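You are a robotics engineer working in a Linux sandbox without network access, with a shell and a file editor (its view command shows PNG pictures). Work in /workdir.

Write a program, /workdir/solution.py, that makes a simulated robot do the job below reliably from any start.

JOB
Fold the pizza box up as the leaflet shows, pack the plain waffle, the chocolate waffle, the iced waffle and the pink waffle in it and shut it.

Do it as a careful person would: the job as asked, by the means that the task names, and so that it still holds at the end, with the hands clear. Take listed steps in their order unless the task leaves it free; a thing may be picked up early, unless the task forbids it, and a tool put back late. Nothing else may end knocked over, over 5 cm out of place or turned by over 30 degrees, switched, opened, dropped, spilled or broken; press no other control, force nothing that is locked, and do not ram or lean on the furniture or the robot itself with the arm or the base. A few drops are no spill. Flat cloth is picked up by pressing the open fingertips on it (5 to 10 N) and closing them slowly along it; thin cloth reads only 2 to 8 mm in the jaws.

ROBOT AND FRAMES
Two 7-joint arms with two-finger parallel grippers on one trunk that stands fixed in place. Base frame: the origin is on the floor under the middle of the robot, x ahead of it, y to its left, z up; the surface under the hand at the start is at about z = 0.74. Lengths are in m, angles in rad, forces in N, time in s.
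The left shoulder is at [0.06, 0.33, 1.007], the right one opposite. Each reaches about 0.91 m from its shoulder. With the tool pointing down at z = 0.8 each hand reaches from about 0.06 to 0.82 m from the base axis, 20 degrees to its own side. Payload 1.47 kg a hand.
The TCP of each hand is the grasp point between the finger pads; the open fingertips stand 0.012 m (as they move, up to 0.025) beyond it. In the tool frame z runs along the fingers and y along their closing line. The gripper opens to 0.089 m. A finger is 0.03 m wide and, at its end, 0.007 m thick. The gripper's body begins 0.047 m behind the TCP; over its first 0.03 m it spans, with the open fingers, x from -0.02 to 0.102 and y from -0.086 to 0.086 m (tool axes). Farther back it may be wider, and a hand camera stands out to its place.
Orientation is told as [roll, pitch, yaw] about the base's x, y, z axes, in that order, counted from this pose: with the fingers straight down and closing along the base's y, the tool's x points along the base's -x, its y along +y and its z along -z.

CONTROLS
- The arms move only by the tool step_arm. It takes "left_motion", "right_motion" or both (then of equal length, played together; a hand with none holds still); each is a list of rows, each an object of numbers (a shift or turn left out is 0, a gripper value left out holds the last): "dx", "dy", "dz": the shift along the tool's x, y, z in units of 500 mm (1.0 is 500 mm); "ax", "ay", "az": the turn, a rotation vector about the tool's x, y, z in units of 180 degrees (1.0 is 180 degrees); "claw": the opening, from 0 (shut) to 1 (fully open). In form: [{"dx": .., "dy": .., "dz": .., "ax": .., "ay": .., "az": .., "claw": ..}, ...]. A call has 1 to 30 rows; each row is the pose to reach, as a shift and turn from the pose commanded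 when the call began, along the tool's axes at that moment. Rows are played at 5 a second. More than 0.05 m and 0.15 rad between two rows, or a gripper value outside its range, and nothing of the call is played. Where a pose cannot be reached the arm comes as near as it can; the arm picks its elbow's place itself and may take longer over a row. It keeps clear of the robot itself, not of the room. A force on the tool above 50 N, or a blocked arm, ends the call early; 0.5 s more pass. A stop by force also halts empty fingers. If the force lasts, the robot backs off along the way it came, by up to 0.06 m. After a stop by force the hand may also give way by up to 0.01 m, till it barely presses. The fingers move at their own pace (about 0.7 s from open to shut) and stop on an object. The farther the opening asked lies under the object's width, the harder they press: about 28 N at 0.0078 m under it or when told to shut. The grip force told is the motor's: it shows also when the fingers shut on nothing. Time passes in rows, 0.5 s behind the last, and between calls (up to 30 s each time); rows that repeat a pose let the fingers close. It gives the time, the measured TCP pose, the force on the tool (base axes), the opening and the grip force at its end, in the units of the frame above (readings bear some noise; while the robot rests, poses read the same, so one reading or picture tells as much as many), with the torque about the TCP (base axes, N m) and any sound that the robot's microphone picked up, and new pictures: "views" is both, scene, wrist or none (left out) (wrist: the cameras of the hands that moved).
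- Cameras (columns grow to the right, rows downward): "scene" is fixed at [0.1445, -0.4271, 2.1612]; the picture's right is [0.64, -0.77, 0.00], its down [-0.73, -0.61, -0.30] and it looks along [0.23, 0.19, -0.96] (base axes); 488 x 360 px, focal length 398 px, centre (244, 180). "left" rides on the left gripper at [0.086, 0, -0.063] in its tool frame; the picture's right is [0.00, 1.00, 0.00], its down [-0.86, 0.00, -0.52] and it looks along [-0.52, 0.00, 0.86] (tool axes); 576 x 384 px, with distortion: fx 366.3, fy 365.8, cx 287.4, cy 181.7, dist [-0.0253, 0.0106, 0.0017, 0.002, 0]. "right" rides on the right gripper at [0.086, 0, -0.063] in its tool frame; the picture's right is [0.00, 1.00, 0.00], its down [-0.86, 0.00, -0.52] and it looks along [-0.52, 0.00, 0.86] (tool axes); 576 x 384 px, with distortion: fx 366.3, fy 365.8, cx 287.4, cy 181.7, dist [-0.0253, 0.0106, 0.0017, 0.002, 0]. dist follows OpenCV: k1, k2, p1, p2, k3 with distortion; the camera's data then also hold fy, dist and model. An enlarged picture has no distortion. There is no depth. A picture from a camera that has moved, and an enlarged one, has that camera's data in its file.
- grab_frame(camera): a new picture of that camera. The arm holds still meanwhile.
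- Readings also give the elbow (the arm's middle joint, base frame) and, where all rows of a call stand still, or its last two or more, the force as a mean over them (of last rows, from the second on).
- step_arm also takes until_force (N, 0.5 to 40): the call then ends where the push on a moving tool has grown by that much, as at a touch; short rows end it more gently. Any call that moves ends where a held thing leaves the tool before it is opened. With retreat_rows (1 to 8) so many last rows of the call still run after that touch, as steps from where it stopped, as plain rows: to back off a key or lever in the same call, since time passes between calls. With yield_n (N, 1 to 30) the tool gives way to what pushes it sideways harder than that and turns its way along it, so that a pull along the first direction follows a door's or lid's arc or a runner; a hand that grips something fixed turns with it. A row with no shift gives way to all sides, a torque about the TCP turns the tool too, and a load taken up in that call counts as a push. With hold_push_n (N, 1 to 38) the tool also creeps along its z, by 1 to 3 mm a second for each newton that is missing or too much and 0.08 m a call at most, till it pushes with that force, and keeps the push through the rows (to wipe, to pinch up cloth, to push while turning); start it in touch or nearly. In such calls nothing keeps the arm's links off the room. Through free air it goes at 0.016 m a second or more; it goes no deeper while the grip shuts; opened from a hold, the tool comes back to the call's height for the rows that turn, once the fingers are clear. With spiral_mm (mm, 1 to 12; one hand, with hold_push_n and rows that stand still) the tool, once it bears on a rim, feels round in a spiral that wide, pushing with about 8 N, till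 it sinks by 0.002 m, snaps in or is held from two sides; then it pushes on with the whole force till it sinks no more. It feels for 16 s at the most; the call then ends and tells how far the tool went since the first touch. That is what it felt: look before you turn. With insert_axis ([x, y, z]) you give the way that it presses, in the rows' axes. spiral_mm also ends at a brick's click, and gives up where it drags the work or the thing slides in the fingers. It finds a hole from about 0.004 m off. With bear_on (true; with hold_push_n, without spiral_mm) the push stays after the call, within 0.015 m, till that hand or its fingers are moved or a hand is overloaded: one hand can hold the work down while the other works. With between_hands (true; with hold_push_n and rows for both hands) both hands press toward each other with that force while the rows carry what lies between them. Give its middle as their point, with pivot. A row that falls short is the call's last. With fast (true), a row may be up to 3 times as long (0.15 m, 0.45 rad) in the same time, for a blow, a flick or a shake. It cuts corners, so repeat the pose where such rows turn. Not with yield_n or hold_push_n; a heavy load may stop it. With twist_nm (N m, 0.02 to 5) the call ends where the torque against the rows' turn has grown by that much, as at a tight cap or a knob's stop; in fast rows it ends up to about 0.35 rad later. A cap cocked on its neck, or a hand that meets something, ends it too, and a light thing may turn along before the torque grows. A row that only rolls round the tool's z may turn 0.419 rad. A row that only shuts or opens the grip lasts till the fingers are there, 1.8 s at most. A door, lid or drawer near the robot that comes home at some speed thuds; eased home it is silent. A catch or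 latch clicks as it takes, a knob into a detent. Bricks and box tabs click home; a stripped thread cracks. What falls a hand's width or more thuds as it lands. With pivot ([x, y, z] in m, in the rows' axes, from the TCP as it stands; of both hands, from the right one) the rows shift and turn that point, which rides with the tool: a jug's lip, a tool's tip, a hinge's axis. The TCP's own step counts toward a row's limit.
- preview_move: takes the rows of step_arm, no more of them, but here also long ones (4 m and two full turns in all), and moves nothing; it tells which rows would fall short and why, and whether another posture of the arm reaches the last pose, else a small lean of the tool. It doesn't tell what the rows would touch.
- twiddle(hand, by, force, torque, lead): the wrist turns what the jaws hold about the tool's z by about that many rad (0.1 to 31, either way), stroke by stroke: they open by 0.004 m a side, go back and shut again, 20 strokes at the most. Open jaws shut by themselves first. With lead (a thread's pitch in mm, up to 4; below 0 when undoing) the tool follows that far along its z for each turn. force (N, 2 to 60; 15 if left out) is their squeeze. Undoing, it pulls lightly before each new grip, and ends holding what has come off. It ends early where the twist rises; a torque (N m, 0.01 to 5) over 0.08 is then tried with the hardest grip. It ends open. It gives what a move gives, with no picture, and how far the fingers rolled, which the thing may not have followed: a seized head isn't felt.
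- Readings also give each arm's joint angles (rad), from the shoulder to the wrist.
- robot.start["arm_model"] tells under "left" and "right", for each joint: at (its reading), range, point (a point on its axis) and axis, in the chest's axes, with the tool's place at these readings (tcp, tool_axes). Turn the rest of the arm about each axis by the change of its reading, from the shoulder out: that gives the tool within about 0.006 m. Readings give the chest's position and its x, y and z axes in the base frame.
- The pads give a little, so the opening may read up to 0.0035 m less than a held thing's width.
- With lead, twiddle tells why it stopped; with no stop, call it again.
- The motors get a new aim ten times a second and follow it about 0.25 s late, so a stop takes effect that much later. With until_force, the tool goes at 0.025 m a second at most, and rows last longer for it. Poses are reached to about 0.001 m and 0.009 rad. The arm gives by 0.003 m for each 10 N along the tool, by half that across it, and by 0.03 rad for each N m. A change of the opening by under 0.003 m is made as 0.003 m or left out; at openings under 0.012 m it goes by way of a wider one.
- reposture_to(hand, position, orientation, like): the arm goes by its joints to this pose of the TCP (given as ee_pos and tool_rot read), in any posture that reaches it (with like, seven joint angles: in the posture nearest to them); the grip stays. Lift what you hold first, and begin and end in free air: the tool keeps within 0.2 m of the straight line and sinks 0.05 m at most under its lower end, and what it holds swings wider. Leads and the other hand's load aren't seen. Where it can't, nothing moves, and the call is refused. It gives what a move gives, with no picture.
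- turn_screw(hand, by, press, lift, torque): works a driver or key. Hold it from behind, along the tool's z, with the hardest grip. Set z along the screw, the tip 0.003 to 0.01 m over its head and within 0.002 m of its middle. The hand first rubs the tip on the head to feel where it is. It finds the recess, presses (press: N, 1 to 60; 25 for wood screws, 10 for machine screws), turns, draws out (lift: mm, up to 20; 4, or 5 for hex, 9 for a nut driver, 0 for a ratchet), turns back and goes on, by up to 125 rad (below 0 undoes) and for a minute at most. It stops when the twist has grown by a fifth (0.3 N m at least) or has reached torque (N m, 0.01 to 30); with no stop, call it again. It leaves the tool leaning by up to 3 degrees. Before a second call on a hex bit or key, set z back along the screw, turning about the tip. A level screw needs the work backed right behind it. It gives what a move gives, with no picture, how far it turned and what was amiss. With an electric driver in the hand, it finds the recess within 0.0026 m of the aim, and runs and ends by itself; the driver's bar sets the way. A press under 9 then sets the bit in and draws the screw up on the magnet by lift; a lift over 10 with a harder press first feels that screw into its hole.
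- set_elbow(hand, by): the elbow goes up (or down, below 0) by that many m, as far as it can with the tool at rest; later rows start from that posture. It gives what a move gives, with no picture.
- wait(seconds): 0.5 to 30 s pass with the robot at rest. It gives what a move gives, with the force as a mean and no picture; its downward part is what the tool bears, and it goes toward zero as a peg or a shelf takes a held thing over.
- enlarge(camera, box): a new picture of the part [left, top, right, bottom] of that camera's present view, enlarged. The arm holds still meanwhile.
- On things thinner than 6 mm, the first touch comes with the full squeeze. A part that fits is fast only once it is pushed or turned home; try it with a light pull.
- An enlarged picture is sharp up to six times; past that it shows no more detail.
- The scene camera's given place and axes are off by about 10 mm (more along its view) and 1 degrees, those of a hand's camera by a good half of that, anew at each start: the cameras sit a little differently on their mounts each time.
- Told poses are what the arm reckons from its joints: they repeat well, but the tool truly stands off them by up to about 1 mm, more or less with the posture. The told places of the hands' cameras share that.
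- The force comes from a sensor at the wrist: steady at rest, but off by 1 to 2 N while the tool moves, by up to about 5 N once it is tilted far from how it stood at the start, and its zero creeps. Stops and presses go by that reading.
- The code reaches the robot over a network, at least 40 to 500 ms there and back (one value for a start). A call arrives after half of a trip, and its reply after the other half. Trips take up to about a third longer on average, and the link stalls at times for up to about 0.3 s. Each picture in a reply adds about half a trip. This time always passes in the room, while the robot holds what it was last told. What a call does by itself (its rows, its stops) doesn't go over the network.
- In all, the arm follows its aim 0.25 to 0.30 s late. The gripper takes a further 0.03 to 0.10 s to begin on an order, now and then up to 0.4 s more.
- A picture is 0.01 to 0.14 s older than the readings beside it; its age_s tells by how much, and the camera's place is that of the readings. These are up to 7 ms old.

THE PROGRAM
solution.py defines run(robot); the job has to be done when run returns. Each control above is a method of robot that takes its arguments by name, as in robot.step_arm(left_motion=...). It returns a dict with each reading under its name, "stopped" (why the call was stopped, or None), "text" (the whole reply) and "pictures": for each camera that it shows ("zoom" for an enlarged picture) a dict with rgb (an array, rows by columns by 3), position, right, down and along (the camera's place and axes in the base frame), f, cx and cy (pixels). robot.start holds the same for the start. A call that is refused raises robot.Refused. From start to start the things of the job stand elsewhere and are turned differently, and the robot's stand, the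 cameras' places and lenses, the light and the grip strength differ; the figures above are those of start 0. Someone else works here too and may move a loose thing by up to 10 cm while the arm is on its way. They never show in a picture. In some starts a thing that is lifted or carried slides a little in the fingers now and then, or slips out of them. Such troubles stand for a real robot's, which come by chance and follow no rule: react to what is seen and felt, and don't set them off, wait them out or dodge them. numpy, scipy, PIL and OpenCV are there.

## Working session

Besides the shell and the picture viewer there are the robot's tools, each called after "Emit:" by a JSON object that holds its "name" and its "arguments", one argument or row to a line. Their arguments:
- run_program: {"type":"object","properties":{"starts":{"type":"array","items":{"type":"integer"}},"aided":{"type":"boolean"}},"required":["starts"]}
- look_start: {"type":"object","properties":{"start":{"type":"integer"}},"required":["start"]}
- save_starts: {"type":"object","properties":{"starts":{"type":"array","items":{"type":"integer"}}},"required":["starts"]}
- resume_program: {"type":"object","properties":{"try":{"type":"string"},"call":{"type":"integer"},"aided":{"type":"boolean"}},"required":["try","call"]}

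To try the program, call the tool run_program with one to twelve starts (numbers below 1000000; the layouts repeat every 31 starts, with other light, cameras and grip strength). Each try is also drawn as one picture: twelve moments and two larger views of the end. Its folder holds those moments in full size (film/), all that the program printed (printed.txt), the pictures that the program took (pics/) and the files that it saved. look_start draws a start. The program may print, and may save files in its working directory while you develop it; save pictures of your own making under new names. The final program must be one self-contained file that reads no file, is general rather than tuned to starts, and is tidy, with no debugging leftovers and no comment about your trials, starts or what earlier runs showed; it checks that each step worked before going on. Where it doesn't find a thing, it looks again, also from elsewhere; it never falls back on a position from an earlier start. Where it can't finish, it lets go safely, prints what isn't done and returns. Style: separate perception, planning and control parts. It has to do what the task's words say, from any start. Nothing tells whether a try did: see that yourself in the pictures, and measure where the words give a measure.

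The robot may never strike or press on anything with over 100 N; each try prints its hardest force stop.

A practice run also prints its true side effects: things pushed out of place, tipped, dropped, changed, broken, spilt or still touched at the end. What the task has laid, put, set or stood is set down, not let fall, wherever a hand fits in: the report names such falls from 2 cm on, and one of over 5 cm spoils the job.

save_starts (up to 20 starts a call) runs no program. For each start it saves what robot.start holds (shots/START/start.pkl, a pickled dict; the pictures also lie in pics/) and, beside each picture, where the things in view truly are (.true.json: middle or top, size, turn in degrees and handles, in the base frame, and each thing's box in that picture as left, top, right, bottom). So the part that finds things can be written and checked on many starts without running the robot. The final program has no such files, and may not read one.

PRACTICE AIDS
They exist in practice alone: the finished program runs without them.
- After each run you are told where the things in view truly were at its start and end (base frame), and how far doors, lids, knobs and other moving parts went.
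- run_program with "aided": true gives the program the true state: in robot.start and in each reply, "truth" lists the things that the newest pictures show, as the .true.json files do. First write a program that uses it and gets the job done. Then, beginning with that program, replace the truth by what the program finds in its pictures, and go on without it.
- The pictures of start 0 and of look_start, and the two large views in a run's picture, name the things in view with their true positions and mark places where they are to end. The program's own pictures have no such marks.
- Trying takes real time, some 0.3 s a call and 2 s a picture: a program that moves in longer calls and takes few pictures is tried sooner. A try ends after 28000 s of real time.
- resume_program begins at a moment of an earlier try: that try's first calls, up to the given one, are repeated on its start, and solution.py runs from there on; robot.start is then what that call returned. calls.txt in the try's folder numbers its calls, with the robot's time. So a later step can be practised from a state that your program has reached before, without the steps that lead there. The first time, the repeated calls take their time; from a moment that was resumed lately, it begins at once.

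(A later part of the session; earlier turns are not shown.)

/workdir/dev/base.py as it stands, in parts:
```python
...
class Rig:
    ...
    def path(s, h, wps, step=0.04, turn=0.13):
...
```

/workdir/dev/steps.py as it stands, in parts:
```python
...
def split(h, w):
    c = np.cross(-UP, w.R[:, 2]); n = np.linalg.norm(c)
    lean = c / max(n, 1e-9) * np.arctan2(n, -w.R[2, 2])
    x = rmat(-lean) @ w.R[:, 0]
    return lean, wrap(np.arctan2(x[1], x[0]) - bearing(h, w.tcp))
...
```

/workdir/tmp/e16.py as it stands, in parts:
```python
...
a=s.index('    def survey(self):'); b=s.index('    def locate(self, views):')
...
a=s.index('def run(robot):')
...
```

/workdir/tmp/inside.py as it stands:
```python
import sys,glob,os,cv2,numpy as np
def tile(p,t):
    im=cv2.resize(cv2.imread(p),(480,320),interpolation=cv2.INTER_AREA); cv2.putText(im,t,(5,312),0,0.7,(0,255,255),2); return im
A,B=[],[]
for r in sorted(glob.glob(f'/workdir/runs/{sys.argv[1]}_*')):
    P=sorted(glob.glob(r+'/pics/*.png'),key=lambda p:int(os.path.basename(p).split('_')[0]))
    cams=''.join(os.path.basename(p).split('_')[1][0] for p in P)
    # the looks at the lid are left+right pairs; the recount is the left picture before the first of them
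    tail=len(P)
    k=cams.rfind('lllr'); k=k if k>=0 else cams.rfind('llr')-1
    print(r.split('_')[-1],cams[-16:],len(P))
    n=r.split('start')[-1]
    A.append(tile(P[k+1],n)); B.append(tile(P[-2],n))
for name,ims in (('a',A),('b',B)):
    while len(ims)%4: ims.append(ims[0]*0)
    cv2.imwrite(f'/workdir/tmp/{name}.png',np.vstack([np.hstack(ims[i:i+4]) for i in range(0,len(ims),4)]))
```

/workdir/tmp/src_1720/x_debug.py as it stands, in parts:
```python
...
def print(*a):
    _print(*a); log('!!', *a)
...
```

View /workdir/tmp/a.png

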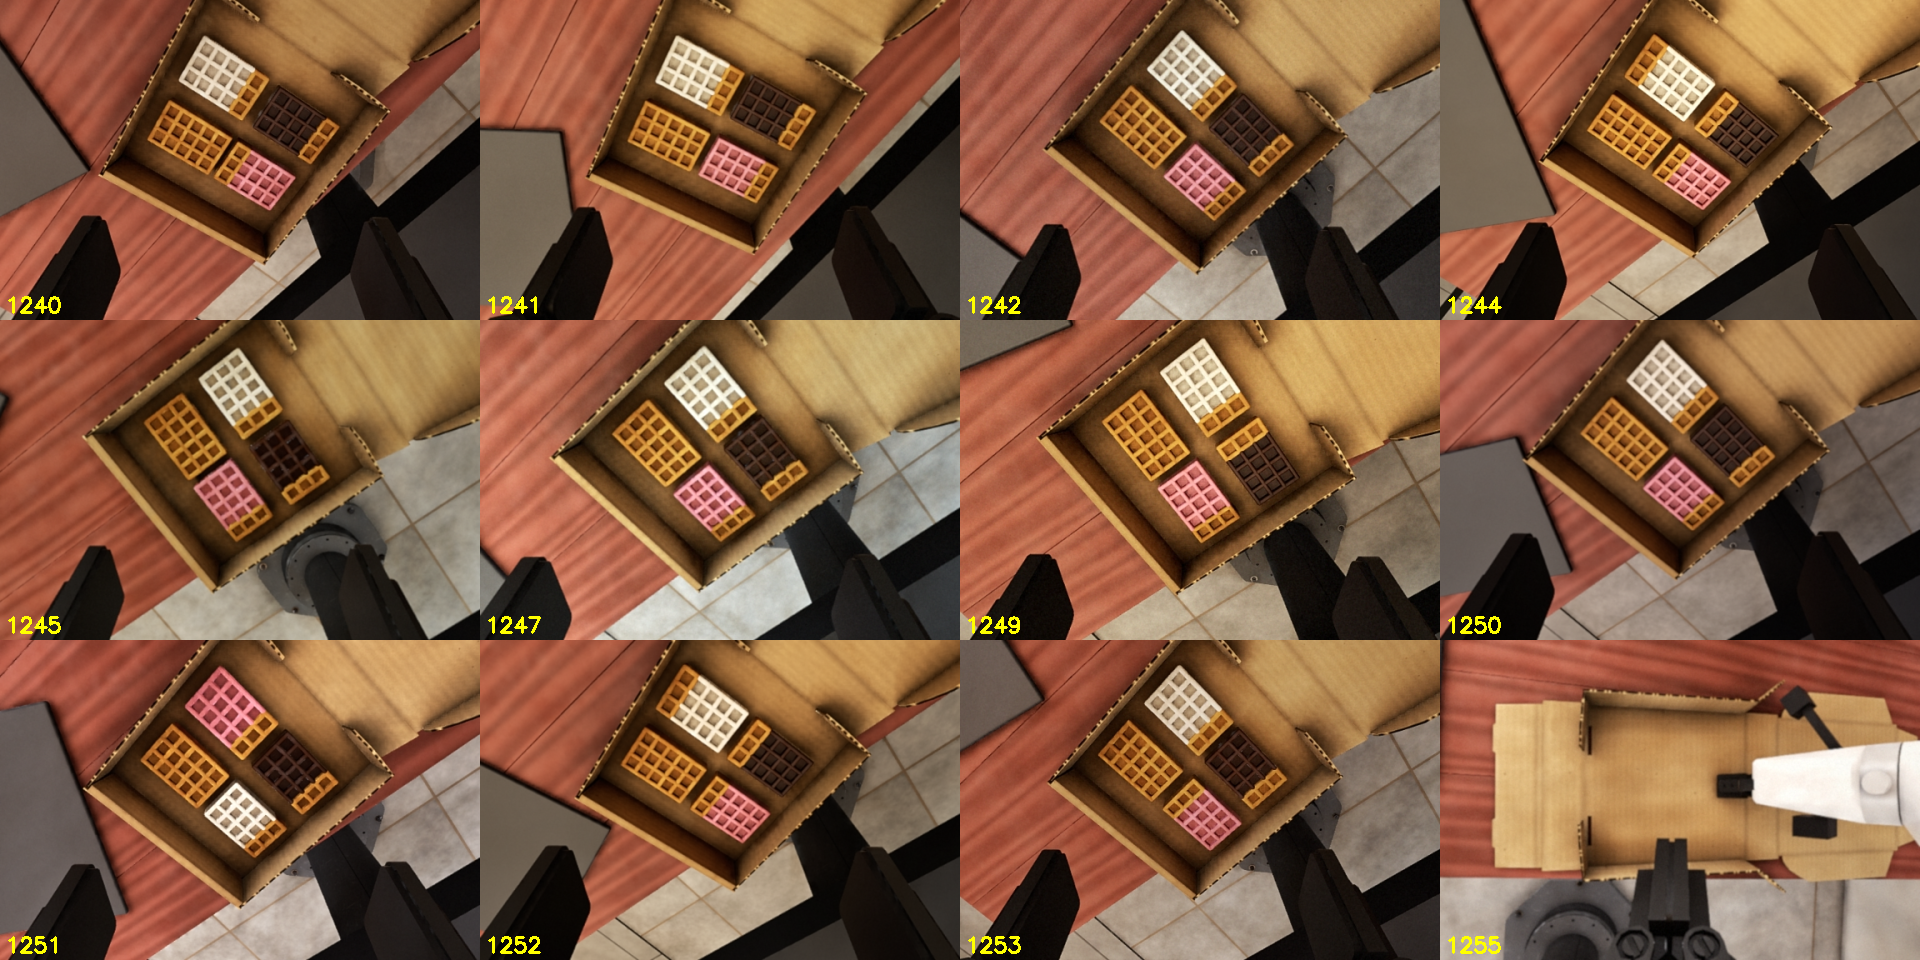

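View /workdir/tmp/b.png

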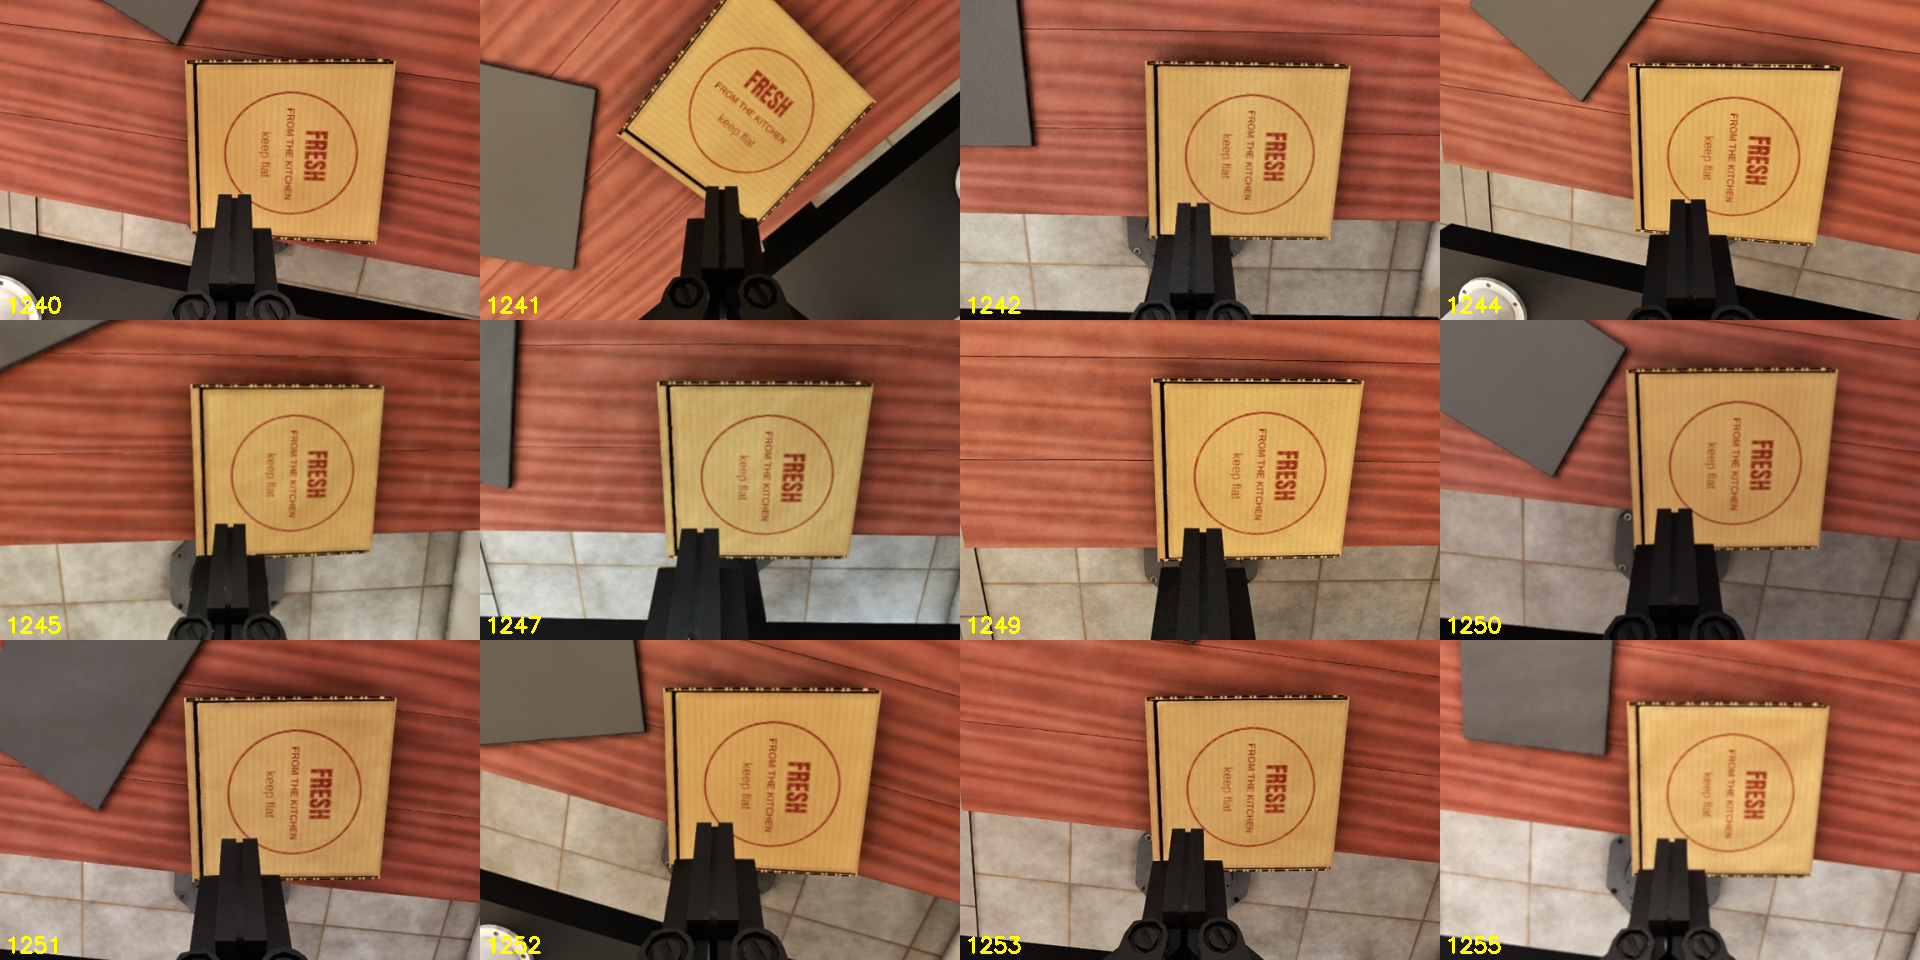

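```bash
cd /workdir && sed -i "s/    k=cams.rfind('lllr').*/    k=len(cams)-7/" tmp/inside.py && python3 - <<'E'
import glob,os,cv2,numpy as np
P=sorted(glob.glob('/workdir/runs/111_start1255/pics/*.png'),key=lambda p:int(os.path.basename(p).split('_')[0]))
ims=[cv2.resize(cv2.imread(p),(480,320)) for p in P[-9:-5]]
cv2.imwrite('/workdir/tmp/a.png',np.hstack(ims)); print([os.path.basename(p) for p in P[-9:-5]])
E
```

```text
['395_right.png', '401_left.png', '404_left.png', '414_right.png']
```

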